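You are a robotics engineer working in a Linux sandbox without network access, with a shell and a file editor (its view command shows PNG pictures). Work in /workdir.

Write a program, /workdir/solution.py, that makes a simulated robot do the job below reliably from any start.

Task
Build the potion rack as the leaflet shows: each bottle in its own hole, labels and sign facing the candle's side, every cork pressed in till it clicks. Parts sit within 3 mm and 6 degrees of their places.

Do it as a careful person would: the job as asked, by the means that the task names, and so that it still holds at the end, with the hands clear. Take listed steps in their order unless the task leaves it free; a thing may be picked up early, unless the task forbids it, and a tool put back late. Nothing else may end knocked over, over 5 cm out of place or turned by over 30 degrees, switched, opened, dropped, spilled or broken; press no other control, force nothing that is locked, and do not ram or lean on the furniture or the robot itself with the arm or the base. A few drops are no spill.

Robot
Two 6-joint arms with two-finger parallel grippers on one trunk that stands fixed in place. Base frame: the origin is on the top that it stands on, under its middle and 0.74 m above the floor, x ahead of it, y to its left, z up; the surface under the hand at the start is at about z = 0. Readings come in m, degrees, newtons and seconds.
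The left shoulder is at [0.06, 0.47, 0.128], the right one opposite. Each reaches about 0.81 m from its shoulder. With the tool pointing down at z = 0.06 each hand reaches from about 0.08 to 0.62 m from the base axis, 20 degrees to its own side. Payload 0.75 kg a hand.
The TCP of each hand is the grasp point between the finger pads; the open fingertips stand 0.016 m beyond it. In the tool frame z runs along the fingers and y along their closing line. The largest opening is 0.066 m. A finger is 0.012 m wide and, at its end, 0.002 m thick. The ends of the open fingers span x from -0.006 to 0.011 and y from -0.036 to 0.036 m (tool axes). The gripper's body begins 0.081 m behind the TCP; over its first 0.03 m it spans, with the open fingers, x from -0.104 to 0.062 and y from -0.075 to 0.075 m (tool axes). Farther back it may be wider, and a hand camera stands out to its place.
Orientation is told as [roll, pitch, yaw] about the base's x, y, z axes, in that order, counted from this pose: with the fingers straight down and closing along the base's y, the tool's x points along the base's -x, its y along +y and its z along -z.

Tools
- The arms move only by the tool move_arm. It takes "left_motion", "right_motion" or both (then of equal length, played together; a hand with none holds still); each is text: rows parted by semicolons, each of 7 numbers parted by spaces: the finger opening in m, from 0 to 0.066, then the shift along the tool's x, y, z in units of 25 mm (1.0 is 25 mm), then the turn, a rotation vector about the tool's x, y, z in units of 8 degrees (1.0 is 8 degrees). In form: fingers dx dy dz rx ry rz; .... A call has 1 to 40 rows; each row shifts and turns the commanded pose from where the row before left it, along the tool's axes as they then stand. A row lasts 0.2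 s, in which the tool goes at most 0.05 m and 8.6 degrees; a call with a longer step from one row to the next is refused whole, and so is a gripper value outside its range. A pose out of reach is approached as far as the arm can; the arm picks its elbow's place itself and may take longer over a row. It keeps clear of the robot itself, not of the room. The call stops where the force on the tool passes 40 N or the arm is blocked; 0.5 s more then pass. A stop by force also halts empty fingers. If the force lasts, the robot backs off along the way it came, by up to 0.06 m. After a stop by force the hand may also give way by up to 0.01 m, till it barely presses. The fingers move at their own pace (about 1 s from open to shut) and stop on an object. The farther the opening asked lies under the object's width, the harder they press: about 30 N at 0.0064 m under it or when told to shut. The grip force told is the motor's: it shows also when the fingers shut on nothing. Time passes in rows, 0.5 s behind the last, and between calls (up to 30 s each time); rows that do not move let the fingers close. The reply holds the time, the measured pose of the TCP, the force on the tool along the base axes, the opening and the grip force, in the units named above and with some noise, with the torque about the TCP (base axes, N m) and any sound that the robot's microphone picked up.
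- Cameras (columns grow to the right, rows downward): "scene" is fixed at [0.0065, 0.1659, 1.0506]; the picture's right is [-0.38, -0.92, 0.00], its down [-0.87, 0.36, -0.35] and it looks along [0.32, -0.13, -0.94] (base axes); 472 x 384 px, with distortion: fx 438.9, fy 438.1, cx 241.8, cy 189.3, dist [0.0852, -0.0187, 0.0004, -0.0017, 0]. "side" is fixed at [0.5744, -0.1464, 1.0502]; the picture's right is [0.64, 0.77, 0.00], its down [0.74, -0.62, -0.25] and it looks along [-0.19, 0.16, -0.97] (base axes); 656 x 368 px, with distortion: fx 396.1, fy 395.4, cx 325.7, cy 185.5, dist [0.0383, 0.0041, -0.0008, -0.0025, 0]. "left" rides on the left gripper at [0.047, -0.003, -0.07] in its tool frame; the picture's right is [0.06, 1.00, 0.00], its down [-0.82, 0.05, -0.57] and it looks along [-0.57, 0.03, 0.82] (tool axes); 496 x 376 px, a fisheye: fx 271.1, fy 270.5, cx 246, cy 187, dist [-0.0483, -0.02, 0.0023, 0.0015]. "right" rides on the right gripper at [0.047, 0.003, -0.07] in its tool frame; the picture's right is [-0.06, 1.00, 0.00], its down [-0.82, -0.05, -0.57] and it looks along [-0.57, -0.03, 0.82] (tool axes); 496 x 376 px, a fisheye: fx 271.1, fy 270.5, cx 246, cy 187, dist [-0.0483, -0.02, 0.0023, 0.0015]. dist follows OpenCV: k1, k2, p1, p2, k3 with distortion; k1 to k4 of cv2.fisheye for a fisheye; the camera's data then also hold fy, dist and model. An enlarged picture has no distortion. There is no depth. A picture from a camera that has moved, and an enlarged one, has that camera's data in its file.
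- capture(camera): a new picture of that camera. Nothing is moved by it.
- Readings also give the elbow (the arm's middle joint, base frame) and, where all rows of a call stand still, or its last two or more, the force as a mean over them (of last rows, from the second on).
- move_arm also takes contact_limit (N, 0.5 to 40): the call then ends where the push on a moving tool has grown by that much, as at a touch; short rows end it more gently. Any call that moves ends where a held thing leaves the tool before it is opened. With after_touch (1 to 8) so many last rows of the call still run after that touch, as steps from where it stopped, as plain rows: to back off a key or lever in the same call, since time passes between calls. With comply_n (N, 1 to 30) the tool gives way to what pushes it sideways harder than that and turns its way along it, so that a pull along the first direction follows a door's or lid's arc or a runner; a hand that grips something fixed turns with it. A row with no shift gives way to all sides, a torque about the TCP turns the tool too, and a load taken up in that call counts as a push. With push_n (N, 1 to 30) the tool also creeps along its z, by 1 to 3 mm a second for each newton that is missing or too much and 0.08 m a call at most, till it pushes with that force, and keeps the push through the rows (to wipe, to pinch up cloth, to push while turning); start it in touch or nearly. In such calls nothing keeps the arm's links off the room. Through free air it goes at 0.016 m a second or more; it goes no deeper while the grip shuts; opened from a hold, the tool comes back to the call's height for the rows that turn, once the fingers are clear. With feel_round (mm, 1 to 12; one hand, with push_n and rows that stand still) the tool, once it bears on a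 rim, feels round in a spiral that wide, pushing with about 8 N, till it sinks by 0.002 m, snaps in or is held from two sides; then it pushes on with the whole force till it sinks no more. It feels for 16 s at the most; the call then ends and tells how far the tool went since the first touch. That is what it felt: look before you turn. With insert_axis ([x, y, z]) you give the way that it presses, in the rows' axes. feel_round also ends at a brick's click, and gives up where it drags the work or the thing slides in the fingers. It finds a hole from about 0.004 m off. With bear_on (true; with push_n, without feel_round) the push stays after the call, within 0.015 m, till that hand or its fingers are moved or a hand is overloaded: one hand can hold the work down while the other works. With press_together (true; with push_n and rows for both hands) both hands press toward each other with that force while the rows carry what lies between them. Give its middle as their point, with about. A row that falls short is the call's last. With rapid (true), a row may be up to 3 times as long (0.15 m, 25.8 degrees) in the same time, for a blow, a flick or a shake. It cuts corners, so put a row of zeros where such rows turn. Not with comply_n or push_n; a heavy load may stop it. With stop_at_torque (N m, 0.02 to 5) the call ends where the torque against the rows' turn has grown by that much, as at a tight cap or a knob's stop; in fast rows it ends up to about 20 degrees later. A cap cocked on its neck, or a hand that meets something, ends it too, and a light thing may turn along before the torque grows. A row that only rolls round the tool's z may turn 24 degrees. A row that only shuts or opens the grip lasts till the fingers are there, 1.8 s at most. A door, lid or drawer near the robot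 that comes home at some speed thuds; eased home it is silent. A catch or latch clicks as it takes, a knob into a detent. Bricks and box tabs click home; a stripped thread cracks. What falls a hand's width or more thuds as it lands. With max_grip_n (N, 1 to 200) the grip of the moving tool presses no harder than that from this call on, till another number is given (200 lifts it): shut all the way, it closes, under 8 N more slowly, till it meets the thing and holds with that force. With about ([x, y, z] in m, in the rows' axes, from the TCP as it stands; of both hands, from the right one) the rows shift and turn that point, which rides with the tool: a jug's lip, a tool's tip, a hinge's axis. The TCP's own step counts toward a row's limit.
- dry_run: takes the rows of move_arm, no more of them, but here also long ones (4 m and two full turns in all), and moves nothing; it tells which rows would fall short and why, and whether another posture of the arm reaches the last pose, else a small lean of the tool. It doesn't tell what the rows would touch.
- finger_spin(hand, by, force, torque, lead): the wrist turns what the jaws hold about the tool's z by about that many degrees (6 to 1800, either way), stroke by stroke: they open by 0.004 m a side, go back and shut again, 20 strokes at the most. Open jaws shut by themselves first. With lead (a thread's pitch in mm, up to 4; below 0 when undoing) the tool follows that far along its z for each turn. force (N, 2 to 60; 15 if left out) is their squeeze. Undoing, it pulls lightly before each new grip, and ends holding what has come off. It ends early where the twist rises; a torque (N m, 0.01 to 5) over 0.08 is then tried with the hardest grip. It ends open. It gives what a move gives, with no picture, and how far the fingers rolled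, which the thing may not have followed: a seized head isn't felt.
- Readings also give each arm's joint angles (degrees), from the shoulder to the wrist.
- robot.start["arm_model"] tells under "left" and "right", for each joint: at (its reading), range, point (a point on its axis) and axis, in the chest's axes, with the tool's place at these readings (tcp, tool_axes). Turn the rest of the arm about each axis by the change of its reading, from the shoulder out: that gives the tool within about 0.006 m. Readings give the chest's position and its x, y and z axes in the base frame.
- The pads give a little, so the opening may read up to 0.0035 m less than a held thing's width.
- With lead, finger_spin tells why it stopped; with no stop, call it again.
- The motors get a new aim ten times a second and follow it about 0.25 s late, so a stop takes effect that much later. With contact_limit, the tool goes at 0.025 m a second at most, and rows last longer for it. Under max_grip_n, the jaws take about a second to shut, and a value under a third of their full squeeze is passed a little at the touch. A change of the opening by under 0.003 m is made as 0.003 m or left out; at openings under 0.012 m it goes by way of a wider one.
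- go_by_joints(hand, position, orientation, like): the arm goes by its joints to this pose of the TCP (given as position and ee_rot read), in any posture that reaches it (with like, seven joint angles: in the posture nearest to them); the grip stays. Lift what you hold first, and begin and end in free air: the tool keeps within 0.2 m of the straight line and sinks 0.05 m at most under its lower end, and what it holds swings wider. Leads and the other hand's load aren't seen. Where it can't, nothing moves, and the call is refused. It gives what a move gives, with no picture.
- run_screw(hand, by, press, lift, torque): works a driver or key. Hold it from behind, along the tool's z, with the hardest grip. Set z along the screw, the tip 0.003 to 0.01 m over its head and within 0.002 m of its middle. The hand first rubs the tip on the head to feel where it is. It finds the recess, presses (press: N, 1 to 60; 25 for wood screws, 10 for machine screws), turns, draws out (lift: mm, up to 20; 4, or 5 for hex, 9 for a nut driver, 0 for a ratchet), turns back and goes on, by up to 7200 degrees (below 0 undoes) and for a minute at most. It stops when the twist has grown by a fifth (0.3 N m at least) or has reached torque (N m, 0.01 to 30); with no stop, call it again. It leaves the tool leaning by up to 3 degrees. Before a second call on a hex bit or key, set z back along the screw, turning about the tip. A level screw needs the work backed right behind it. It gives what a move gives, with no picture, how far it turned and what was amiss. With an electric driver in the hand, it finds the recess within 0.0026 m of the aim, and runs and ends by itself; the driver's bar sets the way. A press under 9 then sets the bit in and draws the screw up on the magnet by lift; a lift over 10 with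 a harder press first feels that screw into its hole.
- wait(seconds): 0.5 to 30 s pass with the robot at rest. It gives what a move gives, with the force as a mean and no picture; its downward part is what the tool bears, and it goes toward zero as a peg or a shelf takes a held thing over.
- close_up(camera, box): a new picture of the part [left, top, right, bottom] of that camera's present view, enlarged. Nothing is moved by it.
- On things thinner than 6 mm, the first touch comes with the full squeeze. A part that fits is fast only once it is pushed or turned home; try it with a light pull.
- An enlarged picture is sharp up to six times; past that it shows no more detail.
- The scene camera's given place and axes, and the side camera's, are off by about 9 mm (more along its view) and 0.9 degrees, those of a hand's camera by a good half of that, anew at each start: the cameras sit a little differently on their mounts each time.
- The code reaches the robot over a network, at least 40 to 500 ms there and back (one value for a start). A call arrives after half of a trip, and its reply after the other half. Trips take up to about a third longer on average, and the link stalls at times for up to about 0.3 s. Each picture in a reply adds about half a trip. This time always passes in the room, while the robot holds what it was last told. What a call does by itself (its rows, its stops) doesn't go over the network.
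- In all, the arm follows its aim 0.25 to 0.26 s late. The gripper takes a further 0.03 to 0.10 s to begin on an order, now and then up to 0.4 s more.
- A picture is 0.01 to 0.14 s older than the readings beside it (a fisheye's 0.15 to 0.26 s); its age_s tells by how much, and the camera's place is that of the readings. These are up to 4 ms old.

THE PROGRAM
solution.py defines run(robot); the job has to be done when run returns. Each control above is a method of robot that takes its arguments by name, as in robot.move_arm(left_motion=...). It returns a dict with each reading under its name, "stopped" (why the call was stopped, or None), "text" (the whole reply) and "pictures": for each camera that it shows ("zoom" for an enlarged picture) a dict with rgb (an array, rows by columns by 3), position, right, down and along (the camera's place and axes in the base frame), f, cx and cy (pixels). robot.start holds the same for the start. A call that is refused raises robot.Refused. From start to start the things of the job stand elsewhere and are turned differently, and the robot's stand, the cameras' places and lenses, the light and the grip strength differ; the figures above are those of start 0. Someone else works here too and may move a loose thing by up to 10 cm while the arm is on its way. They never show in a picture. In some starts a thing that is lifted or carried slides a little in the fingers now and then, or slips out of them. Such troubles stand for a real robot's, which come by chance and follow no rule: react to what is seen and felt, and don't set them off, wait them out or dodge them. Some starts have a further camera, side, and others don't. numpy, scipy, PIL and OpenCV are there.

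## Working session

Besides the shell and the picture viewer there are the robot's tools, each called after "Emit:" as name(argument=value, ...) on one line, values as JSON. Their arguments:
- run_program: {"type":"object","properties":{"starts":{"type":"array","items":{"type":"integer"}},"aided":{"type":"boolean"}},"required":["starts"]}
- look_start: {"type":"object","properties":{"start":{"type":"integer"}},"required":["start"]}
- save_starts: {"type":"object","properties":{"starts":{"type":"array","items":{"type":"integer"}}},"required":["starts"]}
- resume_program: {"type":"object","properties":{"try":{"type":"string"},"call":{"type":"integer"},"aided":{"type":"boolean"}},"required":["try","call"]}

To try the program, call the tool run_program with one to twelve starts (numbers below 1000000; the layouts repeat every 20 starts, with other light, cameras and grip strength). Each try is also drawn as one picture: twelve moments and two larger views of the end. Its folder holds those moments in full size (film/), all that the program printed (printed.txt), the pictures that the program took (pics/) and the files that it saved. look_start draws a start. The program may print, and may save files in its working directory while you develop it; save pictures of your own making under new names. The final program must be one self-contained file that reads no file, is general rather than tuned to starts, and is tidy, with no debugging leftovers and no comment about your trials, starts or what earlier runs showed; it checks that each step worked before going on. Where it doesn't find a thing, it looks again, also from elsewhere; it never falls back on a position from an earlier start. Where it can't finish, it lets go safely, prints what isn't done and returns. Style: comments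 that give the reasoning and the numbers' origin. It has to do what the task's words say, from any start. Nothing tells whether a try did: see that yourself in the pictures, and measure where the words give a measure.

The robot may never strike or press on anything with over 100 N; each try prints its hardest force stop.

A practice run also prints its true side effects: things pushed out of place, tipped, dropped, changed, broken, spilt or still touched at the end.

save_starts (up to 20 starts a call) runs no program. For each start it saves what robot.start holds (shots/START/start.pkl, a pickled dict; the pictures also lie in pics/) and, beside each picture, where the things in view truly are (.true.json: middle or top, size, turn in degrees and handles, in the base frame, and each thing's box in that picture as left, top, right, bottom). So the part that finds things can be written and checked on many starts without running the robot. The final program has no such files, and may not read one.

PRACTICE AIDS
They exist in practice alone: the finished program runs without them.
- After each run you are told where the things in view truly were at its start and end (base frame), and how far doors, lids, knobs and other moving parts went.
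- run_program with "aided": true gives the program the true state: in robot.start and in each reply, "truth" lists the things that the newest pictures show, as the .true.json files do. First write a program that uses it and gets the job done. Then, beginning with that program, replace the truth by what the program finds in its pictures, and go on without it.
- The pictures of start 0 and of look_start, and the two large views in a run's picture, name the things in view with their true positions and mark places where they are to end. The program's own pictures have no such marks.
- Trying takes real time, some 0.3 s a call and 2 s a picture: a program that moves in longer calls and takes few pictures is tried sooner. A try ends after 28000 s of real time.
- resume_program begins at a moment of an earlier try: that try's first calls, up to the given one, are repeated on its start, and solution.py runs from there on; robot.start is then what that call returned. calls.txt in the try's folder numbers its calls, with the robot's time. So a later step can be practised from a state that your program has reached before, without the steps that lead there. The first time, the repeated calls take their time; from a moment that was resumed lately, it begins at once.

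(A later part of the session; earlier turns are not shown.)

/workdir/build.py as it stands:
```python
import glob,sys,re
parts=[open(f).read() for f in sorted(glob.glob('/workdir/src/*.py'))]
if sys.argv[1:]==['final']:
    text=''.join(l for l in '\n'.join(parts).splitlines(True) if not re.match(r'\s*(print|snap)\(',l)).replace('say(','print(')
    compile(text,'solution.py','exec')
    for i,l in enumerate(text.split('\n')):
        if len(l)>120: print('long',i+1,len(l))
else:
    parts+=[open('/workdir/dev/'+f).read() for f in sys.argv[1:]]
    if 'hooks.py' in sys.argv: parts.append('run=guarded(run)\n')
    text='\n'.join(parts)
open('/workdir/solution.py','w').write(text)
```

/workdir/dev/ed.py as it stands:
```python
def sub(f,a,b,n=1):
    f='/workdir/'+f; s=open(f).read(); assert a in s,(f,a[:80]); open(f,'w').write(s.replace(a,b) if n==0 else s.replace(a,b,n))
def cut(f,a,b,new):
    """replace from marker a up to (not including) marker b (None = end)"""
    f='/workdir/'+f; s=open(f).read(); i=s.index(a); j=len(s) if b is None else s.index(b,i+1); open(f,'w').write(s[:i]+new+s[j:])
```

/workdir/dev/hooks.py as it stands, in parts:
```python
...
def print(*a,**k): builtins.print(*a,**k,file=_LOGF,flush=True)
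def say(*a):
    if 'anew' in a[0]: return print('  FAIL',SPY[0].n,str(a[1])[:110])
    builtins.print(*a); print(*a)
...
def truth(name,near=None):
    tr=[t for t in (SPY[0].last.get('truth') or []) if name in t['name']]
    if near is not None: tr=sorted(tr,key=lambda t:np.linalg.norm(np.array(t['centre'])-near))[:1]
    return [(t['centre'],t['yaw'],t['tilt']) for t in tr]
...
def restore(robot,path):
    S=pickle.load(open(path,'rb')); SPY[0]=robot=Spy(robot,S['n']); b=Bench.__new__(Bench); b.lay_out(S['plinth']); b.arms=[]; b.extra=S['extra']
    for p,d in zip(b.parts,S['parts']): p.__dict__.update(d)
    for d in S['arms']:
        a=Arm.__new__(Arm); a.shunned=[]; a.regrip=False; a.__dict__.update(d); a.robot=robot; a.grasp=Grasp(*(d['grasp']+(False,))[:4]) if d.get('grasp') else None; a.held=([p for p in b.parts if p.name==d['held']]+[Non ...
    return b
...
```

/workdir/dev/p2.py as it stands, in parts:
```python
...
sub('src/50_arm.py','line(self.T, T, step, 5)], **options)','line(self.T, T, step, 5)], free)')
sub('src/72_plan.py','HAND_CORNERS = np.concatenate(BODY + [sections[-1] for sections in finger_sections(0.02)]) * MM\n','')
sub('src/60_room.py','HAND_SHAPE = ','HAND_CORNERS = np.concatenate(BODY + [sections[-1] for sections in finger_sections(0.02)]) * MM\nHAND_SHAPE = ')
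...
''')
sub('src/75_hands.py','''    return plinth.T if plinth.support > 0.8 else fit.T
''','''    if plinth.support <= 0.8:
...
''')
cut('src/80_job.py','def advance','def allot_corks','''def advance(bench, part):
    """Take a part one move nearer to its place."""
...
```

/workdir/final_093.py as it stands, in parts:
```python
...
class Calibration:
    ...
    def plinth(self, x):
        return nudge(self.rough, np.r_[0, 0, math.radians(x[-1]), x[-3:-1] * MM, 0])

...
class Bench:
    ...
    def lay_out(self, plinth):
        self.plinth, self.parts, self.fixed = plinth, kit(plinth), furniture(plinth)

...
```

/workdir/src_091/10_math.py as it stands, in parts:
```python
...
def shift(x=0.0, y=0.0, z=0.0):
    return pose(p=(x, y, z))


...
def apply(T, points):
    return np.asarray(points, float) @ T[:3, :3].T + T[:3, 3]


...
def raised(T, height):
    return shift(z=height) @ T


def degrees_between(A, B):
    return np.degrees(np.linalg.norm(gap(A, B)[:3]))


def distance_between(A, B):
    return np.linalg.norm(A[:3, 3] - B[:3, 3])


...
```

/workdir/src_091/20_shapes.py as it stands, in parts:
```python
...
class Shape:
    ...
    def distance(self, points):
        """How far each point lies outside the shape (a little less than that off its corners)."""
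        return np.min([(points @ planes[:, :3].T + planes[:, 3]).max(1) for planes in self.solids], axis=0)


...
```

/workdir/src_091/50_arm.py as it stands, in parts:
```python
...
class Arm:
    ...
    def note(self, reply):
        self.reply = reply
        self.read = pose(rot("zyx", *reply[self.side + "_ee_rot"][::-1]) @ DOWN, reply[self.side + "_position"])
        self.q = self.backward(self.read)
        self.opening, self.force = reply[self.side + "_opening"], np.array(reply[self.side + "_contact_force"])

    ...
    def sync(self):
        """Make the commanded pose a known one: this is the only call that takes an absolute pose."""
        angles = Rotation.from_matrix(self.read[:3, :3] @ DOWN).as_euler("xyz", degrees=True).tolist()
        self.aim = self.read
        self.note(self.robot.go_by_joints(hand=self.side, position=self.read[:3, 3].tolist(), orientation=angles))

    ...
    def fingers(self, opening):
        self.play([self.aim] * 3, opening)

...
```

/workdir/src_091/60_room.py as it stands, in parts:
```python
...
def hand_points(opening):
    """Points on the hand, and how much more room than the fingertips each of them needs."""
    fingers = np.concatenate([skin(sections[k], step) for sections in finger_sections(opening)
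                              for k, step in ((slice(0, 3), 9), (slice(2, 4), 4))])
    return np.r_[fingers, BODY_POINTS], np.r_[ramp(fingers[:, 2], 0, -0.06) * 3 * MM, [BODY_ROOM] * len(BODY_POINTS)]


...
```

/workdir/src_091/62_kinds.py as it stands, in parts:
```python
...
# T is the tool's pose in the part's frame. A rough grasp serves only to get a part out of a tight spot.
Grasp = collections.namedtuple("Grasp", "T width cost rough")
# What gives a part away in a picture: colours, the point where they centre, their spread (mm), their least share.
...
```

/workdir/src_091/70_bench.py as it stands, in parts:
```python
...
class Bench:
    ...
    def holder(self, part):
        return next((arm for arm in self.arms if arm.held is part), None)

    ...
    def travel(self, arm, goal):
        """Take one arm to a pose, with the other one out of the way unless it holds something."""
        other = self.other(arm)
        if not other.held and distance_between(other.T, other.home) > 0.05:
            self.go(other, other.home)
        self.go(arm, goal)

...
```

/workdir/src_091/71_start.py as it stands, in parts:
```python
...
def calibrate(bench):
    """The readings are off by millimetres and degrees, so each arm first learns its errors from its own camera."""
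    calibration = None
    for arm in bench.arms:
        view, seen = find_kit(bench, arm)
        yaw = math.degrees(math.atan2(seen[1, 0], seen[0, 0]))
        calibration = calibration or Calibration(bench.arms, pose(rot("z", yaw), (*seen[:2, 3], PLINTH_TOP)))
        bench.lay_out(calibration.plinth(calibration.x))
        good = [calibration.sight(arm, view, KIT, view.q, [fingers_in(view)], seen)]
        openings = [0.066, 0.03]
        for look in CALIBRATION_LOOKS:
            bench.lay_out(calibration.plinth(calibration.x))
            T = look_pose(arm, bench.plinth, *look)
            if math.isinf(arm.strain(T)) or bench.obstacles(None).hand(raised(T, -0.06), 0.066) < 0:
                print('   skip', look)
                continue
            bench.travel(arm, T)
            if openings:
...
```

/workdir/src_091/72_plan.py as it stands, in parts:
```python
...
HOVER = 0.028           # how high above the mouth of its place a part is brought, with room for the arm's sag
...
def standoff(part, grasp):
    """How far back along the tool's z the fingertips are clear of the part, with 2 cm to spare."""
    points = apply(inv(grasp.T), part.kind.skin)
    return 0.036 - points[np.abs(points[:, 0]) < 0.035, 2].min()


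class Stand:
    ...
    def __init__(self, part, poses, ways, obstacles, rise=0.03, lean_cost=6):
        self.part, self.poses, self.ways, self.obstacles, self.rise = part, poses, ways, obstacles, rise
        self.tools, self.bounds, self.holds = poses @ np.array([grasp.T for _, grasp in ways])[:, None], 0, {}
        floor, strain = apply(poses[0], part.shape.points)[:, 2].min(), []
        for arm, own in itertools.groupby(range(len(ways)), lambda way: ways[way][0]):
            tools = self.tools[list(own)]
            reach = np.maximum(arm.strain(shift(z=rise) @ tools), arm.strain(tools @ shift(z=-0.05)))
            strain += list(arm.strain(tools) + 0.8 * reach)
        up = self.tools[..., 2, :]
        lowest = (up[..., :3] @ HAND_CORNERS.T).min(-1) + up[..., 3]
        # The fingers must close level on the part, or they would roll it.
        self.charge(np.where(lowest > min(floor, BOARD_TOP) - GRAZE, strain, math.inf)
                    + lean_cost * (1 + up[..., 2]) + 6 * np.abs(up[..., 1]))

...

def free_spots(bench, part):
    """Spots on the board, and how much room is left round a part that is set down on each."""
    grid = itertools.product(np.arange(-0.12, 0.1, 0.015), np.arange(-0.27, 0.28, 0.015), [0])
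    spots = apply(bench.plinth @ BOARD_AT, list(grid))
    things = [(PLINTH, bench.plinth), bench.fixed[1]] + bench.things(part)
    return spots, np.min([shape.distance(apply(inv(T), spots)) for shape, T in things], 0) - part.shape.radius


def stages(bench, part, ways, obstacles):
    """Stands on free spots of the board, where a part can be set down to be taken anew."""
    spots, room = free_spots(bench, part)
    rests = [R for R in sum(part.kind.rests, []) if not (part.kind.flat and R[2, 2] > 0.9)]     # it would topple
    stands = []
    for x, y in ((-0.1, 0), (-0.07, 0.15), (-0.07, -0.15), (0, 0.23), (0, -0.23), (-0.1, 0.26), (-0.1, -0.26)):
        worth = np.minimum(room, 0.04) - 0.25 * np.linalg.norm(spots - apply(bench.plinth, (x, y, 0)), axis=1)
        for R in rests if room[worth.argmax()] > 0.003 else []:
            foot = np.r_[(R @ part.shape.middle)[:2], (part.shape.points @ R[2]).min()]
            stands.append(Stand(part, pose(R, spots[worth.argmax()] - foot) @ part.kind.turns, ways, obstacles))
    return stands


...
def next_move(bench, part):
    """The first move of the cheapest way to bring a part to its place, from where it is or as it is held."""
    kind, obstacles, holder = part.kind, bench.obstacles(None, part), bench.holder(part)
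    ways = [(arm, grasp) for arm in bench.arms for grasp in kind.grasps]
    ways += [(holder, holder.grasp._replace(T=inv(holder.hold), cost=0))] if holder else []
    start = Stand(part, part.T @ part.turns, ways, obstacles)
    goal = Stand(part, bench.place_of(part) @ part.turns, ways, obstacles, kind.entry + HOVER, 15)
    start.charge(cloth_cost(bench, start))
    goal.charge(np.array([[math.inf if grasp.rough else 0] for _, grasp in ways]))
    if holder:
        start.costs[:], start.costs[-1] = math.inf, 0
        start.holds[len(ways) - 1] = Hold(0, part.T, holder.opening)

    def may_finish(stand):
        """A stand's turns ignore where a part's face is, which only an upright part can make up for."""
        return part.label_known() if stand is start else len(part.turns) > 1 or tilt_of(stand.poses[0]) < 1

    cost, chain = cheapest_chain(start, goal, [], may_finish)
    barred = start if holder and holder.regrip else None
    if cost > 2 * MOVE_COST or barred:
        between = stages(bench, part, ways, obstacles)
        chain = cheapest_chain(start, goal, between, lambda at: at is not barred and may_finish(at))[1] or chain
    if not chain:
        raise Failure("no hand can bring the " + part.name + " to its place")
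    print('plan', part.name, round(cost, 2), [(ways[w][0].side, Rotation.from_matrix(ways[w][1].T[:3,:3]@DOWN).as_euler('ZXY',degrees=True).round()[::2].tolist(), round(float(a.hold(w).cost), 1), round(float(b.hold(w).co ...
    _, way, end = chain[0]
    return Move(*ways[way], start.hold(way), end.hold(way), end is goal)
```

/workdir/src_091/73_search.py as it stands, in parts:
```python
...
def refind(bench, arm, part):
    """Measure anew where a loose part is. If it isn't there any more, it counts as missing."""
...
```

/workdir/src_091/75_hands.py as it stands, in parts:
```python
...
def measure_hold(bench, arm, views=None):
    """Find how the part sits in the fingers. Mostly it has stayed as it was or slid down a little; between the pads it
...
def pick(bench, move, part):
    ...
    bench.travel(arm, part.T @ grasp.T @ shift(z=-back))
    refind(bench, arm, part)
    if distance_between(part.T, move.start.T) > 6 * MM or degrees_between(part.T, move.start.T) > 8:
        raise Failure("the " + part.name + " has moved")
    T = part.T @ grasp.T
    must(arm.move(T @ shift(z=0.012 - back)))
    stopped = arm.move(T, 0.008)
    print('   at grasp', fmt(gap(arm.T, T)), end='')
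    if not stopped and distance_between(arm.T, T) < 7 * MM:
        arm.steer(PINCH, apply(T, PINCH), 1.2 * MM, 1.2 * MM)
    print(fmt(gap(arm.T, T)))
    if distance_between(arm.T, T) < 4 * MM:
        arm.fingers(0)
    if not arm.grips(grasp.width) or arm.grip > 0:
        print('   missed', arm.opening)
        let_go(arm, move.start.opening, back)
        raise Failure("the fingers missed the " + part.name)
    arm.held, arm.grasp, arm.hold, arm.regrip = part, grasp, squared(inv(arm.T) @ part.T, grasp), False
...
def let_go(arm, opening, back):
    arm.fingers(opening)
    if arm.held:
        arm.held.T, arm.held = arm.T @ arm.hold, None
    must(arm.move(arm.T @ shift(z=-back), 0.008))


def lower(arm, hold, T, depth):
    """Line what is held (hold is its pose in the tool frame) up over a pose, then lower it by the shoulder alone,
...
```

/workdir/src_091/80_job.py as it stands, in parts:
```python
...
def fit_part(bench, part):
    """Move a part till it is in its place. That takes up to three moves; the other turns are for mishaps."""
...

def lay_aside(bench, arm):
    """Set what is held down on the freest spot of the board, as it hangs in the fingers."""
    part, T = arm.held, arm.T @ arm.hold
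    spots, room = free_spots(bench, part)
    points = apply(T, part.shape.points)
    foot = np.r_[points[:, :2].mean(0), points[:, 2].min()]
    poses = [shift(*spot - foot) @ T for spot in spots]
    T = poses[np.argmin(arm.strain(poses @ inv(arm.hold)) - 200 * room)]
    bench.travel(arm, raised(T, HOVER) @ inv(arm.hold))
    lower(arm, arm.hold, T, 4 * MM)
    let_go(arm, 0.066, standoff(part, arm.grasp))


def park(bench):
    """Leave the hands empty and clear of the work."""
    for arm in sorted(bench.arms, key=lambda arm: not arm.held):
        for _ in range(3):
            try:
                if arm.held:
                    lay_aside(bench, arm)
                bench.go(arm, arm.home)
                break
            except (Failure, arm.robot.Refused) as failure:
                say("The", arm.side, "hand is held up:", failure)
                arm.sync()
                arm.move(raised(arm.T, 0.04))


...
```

```bash
cd /workdir/dev && python3 - <<'E'
from ed import *
sub('src/75_hands.py','''    if not stopped and distance_between(arm.T, T) < 7 * MM:
''','''    # The arm may have sagged past the grasp; but if it is well above it, it may have landed on something.
    if not stopped and distance_between(arm.T, raised(T, -3 * MM)) < 9 * MM:
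''')
sub('src/72_plan.py','''        for arm, own in itertools.groupby(range(len(ways)), lambda way: ways[way][0]):
            tools = self.tools[list(own)]
            reach = np.maximum(arm.strain(shift(z=rise) @ tools), arm.strain(tools @ shift(z=-0.05)))
            strain += list(arm.strain(tools) + 0.8 * reach)
''','''        for (arm, taken), own in itertools.groupby(range(len(ways)), lambda way: (ways[way][0], ways[way][1].taken)):
            # A grasp never comes out quite as planned, so once it is taken it may go a little past the limits.
            tools, leeway = self.tools[list(own)], 0.2 * taken
            reach = [arm.strain(T, leeway) for T in (shift(z=rise) @ tools, tools @ shift(z=-0.05))]
            strain += list(arm.strain(tools, leeway) + 0.8 * np.maximum(*reach))
''')
sub('src/72_plan.py','holder.grasp._replace(T=inv(holder.hold), cost=0))','holder.grasp._replace(T=inv(holder.hold), cost=0, taken=True))')
sub('src/62_kinds.py','''Grasp = collections.namedtuple("Grasp", "T width cost rough")''','''Grasp = collections.namedtuple("Grasp", "T width cost rough taken", defaults=[False])''')
cut('src/72_plan.py','def free_spots(','    rests = [R for R','''def board_spots(bench):
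    grid = itertools.product(np.arange(-0.12, 0.1, 0.015), np.arange(-0.27, 0.28, 0.015), [0])
    return apply(bench.plinth @ BOARD_AT, list(grid))


def room_at(bench, part, points):
    """How far each point is from all that stands about, other than the part itself."""
    things = [(PLINTH, bench.plinth), bench.fixed[1]] + bench.things(part)
    return np.min([shape.distance(apply(inv(T), points)) for shape, T in things], 0)


def stages(bench, part, ways, obstacles):
    """Stands on free spots of the board, where a part can be set down to be taken anew."""
    spots = board_spots(bench)
    room = room_at(bench, part, spots) - part.shape.radius
''')
cut('src/80_job.py','def lay_aside(','def park(','''def lay_aside(bench, arm):
    """Set what is held down on a free spot of the board, as it hangs in the fingers."""
    part, T, opening = arm.held, arm.T @ arm.hold, arm.grasp.width + 9 * MM
    load, hand = apply(T, part.kind.skin), apply(arm.T, hand_points(round(opening, 3))[0])
    points = np.r_[load[::4], hand[::12]]
    steps = board_spots(bench) - np.r_[load[:, :2].mean(0), min(load[:, 2].min(), hand[:, 2].min())]
    room = np.array([room_at(bench, part, points + step).min() for step in steps])
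    strain = arm.strain(np.array([shift(*step) @ arm.T for step in steps]))
    T = shift(*steps[np.argmin(strain - 200 * room.clip(max=0.03))]) @ T
    bench.travel(arm, raised(T, HOVER) @ inv(arm.hold))
    lower(arm, arm.hold, T, 1 * MM)
    let_go(arm, opening, standoff(part, arm.grasp))


''')
E
grep -n "free_spots\|Grasp(" ../src/*.py hooks.py
cat > e22.py <<'E'
def run(robot):
    b=restore(robot,'/workdir/runs/094_start216/ck_left_end.pkl')
    for a in b.arms: a.note(robot.start if 'left_position' in robot.start else robot.wait(seconds=0.5)); a.witnessing=None; a.sync()
    p=part(b,'shelf'); a=b.arms[0]
    T0=raised(a.T,-0.035)
    g=min(p.kind.grasps,key=lambda g:degrees_between(p.T@g.T,T0)+distance_between(p.T@g.T,T0)*300)
    a.held,a.grasp,a.hold=p,g,inv(g.T); a.grip=0
    measure_hold(b,a); p.T=a.T@a.hold
    h=a.hold
    for dx in(-2,-1,0,1,2):
        a.hold=h@shift(x=dx*MM); p.T=a.T@a.hold
        try: next_move(b,p)
        except Failure as e: say(dx,e)
    a.hold=h; t=time.process_time()
    lay_aside(b,a); say('time',time.process_time()-t); refind(b,a,p); say(truth('shelf'),truth('bottle'))
    fit_part(b,p); park(b)
E
cd .. && python3 build.py hooks.py e22.py
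```

```text
../src/62_kinds.py:19:    return [Grasp(pose(R, np.multiply(point, MM) - R @ (PINCH + back * MM * EZ)), width * MM, cost + rough, rough)
hooks.py:61:        a=Arm.__new__(Arm); a.shunned=[]; a.regrip=False; a.__dict__.update(d); a.robot=robot; a.grasp=Grasp(*(d['grasp']+(False,))[:4]) if d.get('grasp') else None; a.held=([p for p in b.parts if p.name==d['held']]+[None])[0]; b.arms.append(a)
```

Emit:
resume_program(try="093_start216", call=299, aided=true)

```text
start 216: the program ran to its end; ended at 754 s after 93 calls; force stops 0; side effects: none; picture: runs/098_start216/film.png
truly, at the start (base frame, m): rack end middle [0.46, 0.275, 0.069], turned -90.0 degrees; rack end middle [0.46, -0.305, 0.069], turned -90.0 degrees; holed shelf middle [0.237, -0.015, 0.018], turned -90.0 degrees; potion bottle middle [0.283, 0.253, 0.041], turned 16.0 degrees; potion bottle middle [0.418, -0.256, 0.041], turned -20.0 degrees; potion bottle middle [0.541, 0.271, 0.033], turned 88.0 degrees; potion bottle middle [0.246, -0.391, 0.033], turned -10.0 degrees; potions sign middle [0.47, -0.015, 0.027], turned -90.0 degrees; resin candle middle [0.285, -0.205, 0.038], turned 3.0 degrees; cork stopper middle [0.351, 0.354, 0.01], turned -100.0 degrees; cork stopper middle [0.197, -0.332, 0.018], turned -117.0 degrees; cork stopper middle [0.452, 0.241, 0.018], turned 100.0 degrees; potion rack plinth middle [0.335, -0.015, 0.015], turned -90.0 degrees; potion project board middle [0.355, -0.015, 0.008], turned -90.0 degrees; purple t-shirt middle [0.333, 0.479, 0.032], its own corners (two of the hem, then the upper outer ends) [[0.254, 0.475, 0.001], [0.326, 0.483, 0.001], [0.382, 0.381, 0.001], [0.278, 0.556, 0.001]], the middle of its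 top edge [0.417, 0.457, 0.005], 20% lying open; potion leaflet middle [0.616, -0.015, 0.133], turned -90.0 degrees
truly, at the end (base frame, m): rack end middle [0.348, 0.082, 0.074], turned -90.0 degrees; rack end middle [0.348, -0.112, 0.074], turned -90.0 degrees; holed shelf middle [0.348, -0.015, 0.041], turned -90.0 degrees; potion bottle middle [0.283, 0.253, 0.041], turned 16.0 degrees; potion bottle middle [0.418, -0.256, 0.041], turned -20.0 degrees; potion bottle middle [0.541, 0.271, 0.033], turned 88.0 degrees; potion bottle middle [0.246, -0.391, 0.033], turned -10.0 degrees; potions sign middle [0.47, -0.015, 0.027], turned -90.0 degrees; resin candle middle [0.285, -0.205, 0.038], turned 3.0 degrees; cork stopper middle [0.351, 0.354, 0.01], turned -100.0 degrees; cork stopper middle [0.197, -0.332, 0.018], turned -117.0 degrees; cork stopper middle [0.452, 0.241, 0.018], turned 100.0 degrees; cork stopper middle [0.497, -0.382, 0.01], turned 94.0 degrees; purple t-shirt middle [0.333, 0.479, 0.032], its own corners (two of the hem, then the upper outer ends) [[0.254, 0.475, 0.001], [0.326, 0.483, 0.001], [0.382, 0.381, 0.001], [0.278, 0.556, 0.001]], the middle of its top edge [0.417, 0.457, 0.005], 20% lying open; cotton napkin middle [0.354, -0.488, 0.023], its own corners [[0.36, -0.498, 0.001], [0.314, -0.585, 0.001], [0.379, -0.514, 0.001], [0.401, -0.366, 0.001]], 21% lying open; potion rack plinth middle [0.335, -0.015, 0.015], turned -90.0 degrees
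time 1.223439339
[([0.34, -0.271, 0.01], -90.0, 0)] [([0.283, 0.253, 0.041], 16.0, 0), ([0.418, -0.256, 0.041], -20.0, 0), ([0.541, 0.271, 0.033], 88.0, 0), ([0.246, -0.391, 0.033], -10.0, 0)]
VERDICT BAD 401 7
```

```bash
cd /workdir/dev && python3 - <<'E'
from ed import *
sub('src/71_start.py','''    bench.lay_out(calibration.plinth(calibration.x))
    return calibration
''','''    bench.lay_out(calibration.plinth(calibration.x))
''')
sub('build.py',""".replace('say(','print(')
""",""".replace('say(','print(')
    text=re.sub(r'\\n{4,}','\\n\\n\\n',text)
""")
E
cd .. && python3 build.py final && python3 dev/unused.py; python3 -m pyflakes solution.py 2>/dev/null | head; grep -n "print(\|truth\|open(" solution.py; diff final_093.py solution.py; rm -rf src_099; cp -r src src_099; cp solution.py final_099.py
```

```text
unused ['__init__', '__len__']
undefined {'Rotation', 'failure', 'ConvexHull'}
2228:            print("Trying anew:", failure)
2275:                print("The", arm.side, "hand is held up:", failure)
2286:        print("Stopped:", failure)
2287:        print("Not done:", ", ".join(part.name for part in bench.parts if not part.placed) or "everything")
238d237
< 
1097c1096
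< Grasp = collections.namedtuple("Grasp", "T width cost rough")
---
> Grasp = collections.namedtuple("Grasp", "T width cost rough taken", defaults=[False])
1394d1392
<     return calibration
1421,1424c1419,1423
<         for arm, own in itertools.groupby(range(len(ways)), lambda way: ways[way][0]):
<             tools = self.tools[list(own)]
<             reach = np.maximum(arm.strain(shift(z=rise) @ tools), arm.strain(tools @ shift(z=-0.05)))
<             strain += list(arm.strain(tools) + 0.8 * reach)
---
>         for (arm, taken), own in itertools.groupby(range(len(ways)), lambda way: (ways[way][0], ways[way][1].taken)):
>             # A grasp never comes out quite as planned, so once it is taken it may go a little past the limits.
>             tools, leeway = self.tools[list(own)], 0.2 * taken
>             reach = [arm.strain(T, leeway) for T in (shift(z=rise) @ tools, tools @ shift(z=-0.05))]
>             strain += list(arm.strain(tools, leeway) + 0.8 * np.maximum(*reach))
1470,1471c1469
< def free_spots(bench, part):
<     """Spots on the board, and how much room is left round a part that is set down on each."""
---
> def board_spots(bench):
1473c1471,1475
<     spots = apply(bench.plinth @ BOARD_AT, list(grid))
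---
>     return apply(bench.plinth @ BOARD_AT, list(grid))
> 
> 
> def room_at(bench, part, points):
>     """How far each point is from all that stands about, other than the part itself."""
1475c1477
<     return spots, np.min([shape.distance(apply(inv(T), spots)) for shape, T in things], 0) - part.shape.radius
---
>     return np.min([shape.distance(apply(inv(T), points)) for shape, T in things], 0)
1480c1482,1483
<     spots, room = free_spots(bench, part)
---
>     spots = board_spots(bench)
>     room = room_at(bench, part, spots) - part.shape.radius
1521c1524
<     ways += [(holder, holder.grasp._replace(T=inv(holder.hold), cost=0))] if holder else []
---
>     ways += [(holder, holder.grasp._replace(T=inv(holder.hold), cost=0, taken=True))] if holder else []
1977c1980,1981
<     if not stopped and distance_between(arm.T, T) < 7 * MM:
---
>     # The arm may have sagged past the grasp; but if it is well above it, it may have landed on something.
>     if not stopped and distance_between(arm.T, raised(T, -3 * MM)) < 9 * MM:
2248,2254c2252,2259
<     """Set what is held down on the freest spot of the board, as it hangs in the fingers."""
<     part, T = arm.held, arm.T @ arm.hold
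<     spots, room = free_spots(bench, part)
<     points = apply(T, part.shape.points)
<     foot = np.r_[points[:, :2].mean(0), points[:, 2].min()]
<     poses = [shift(*spot - foot) @ T for spot in spots]
<     T = poses[np.argmin(arm.strain(poses @ inv(arm.hold)) - 200 * room)]
---
>     """Set what is held down on a free spot of the board, as it hangs in the fingers."""
>     part, T, opening = arm.held, arm.T @ arm.hold, arm.grasp.width + 9 * MM
>     load, hand = apply(T, part.kind.skin), apply(arm.T, hand_points(round(opening, 3))[0])
>     points = np.r_[load[::4], hand[::12]]
>     steps = board_spots(bench) - np.r_[load[:, :2].mean(0), min(load[:, 2].min(), hand[:, 2].min())]
>     room = np.array([room_at(bench, part, points + step).min() for step in steps])
>     strain = arm.strain(np.array([shift(*step) @ arm.T for step in steps]))
>     T = shift(*steps[np.argmin(strain - 200 * room.clip(max=0.03))]) @ T
2256,2257c2261,2262
<     lower(arm, arm.hold, T, 4 * MM)
<     let_go(arm, 0.066, standoff(part, arm.grasp))
---
>     lower(arm, arm.hold, T, 1 * MM)
>     let_go(arm, opening, standoff(part, arm.grasp))
```

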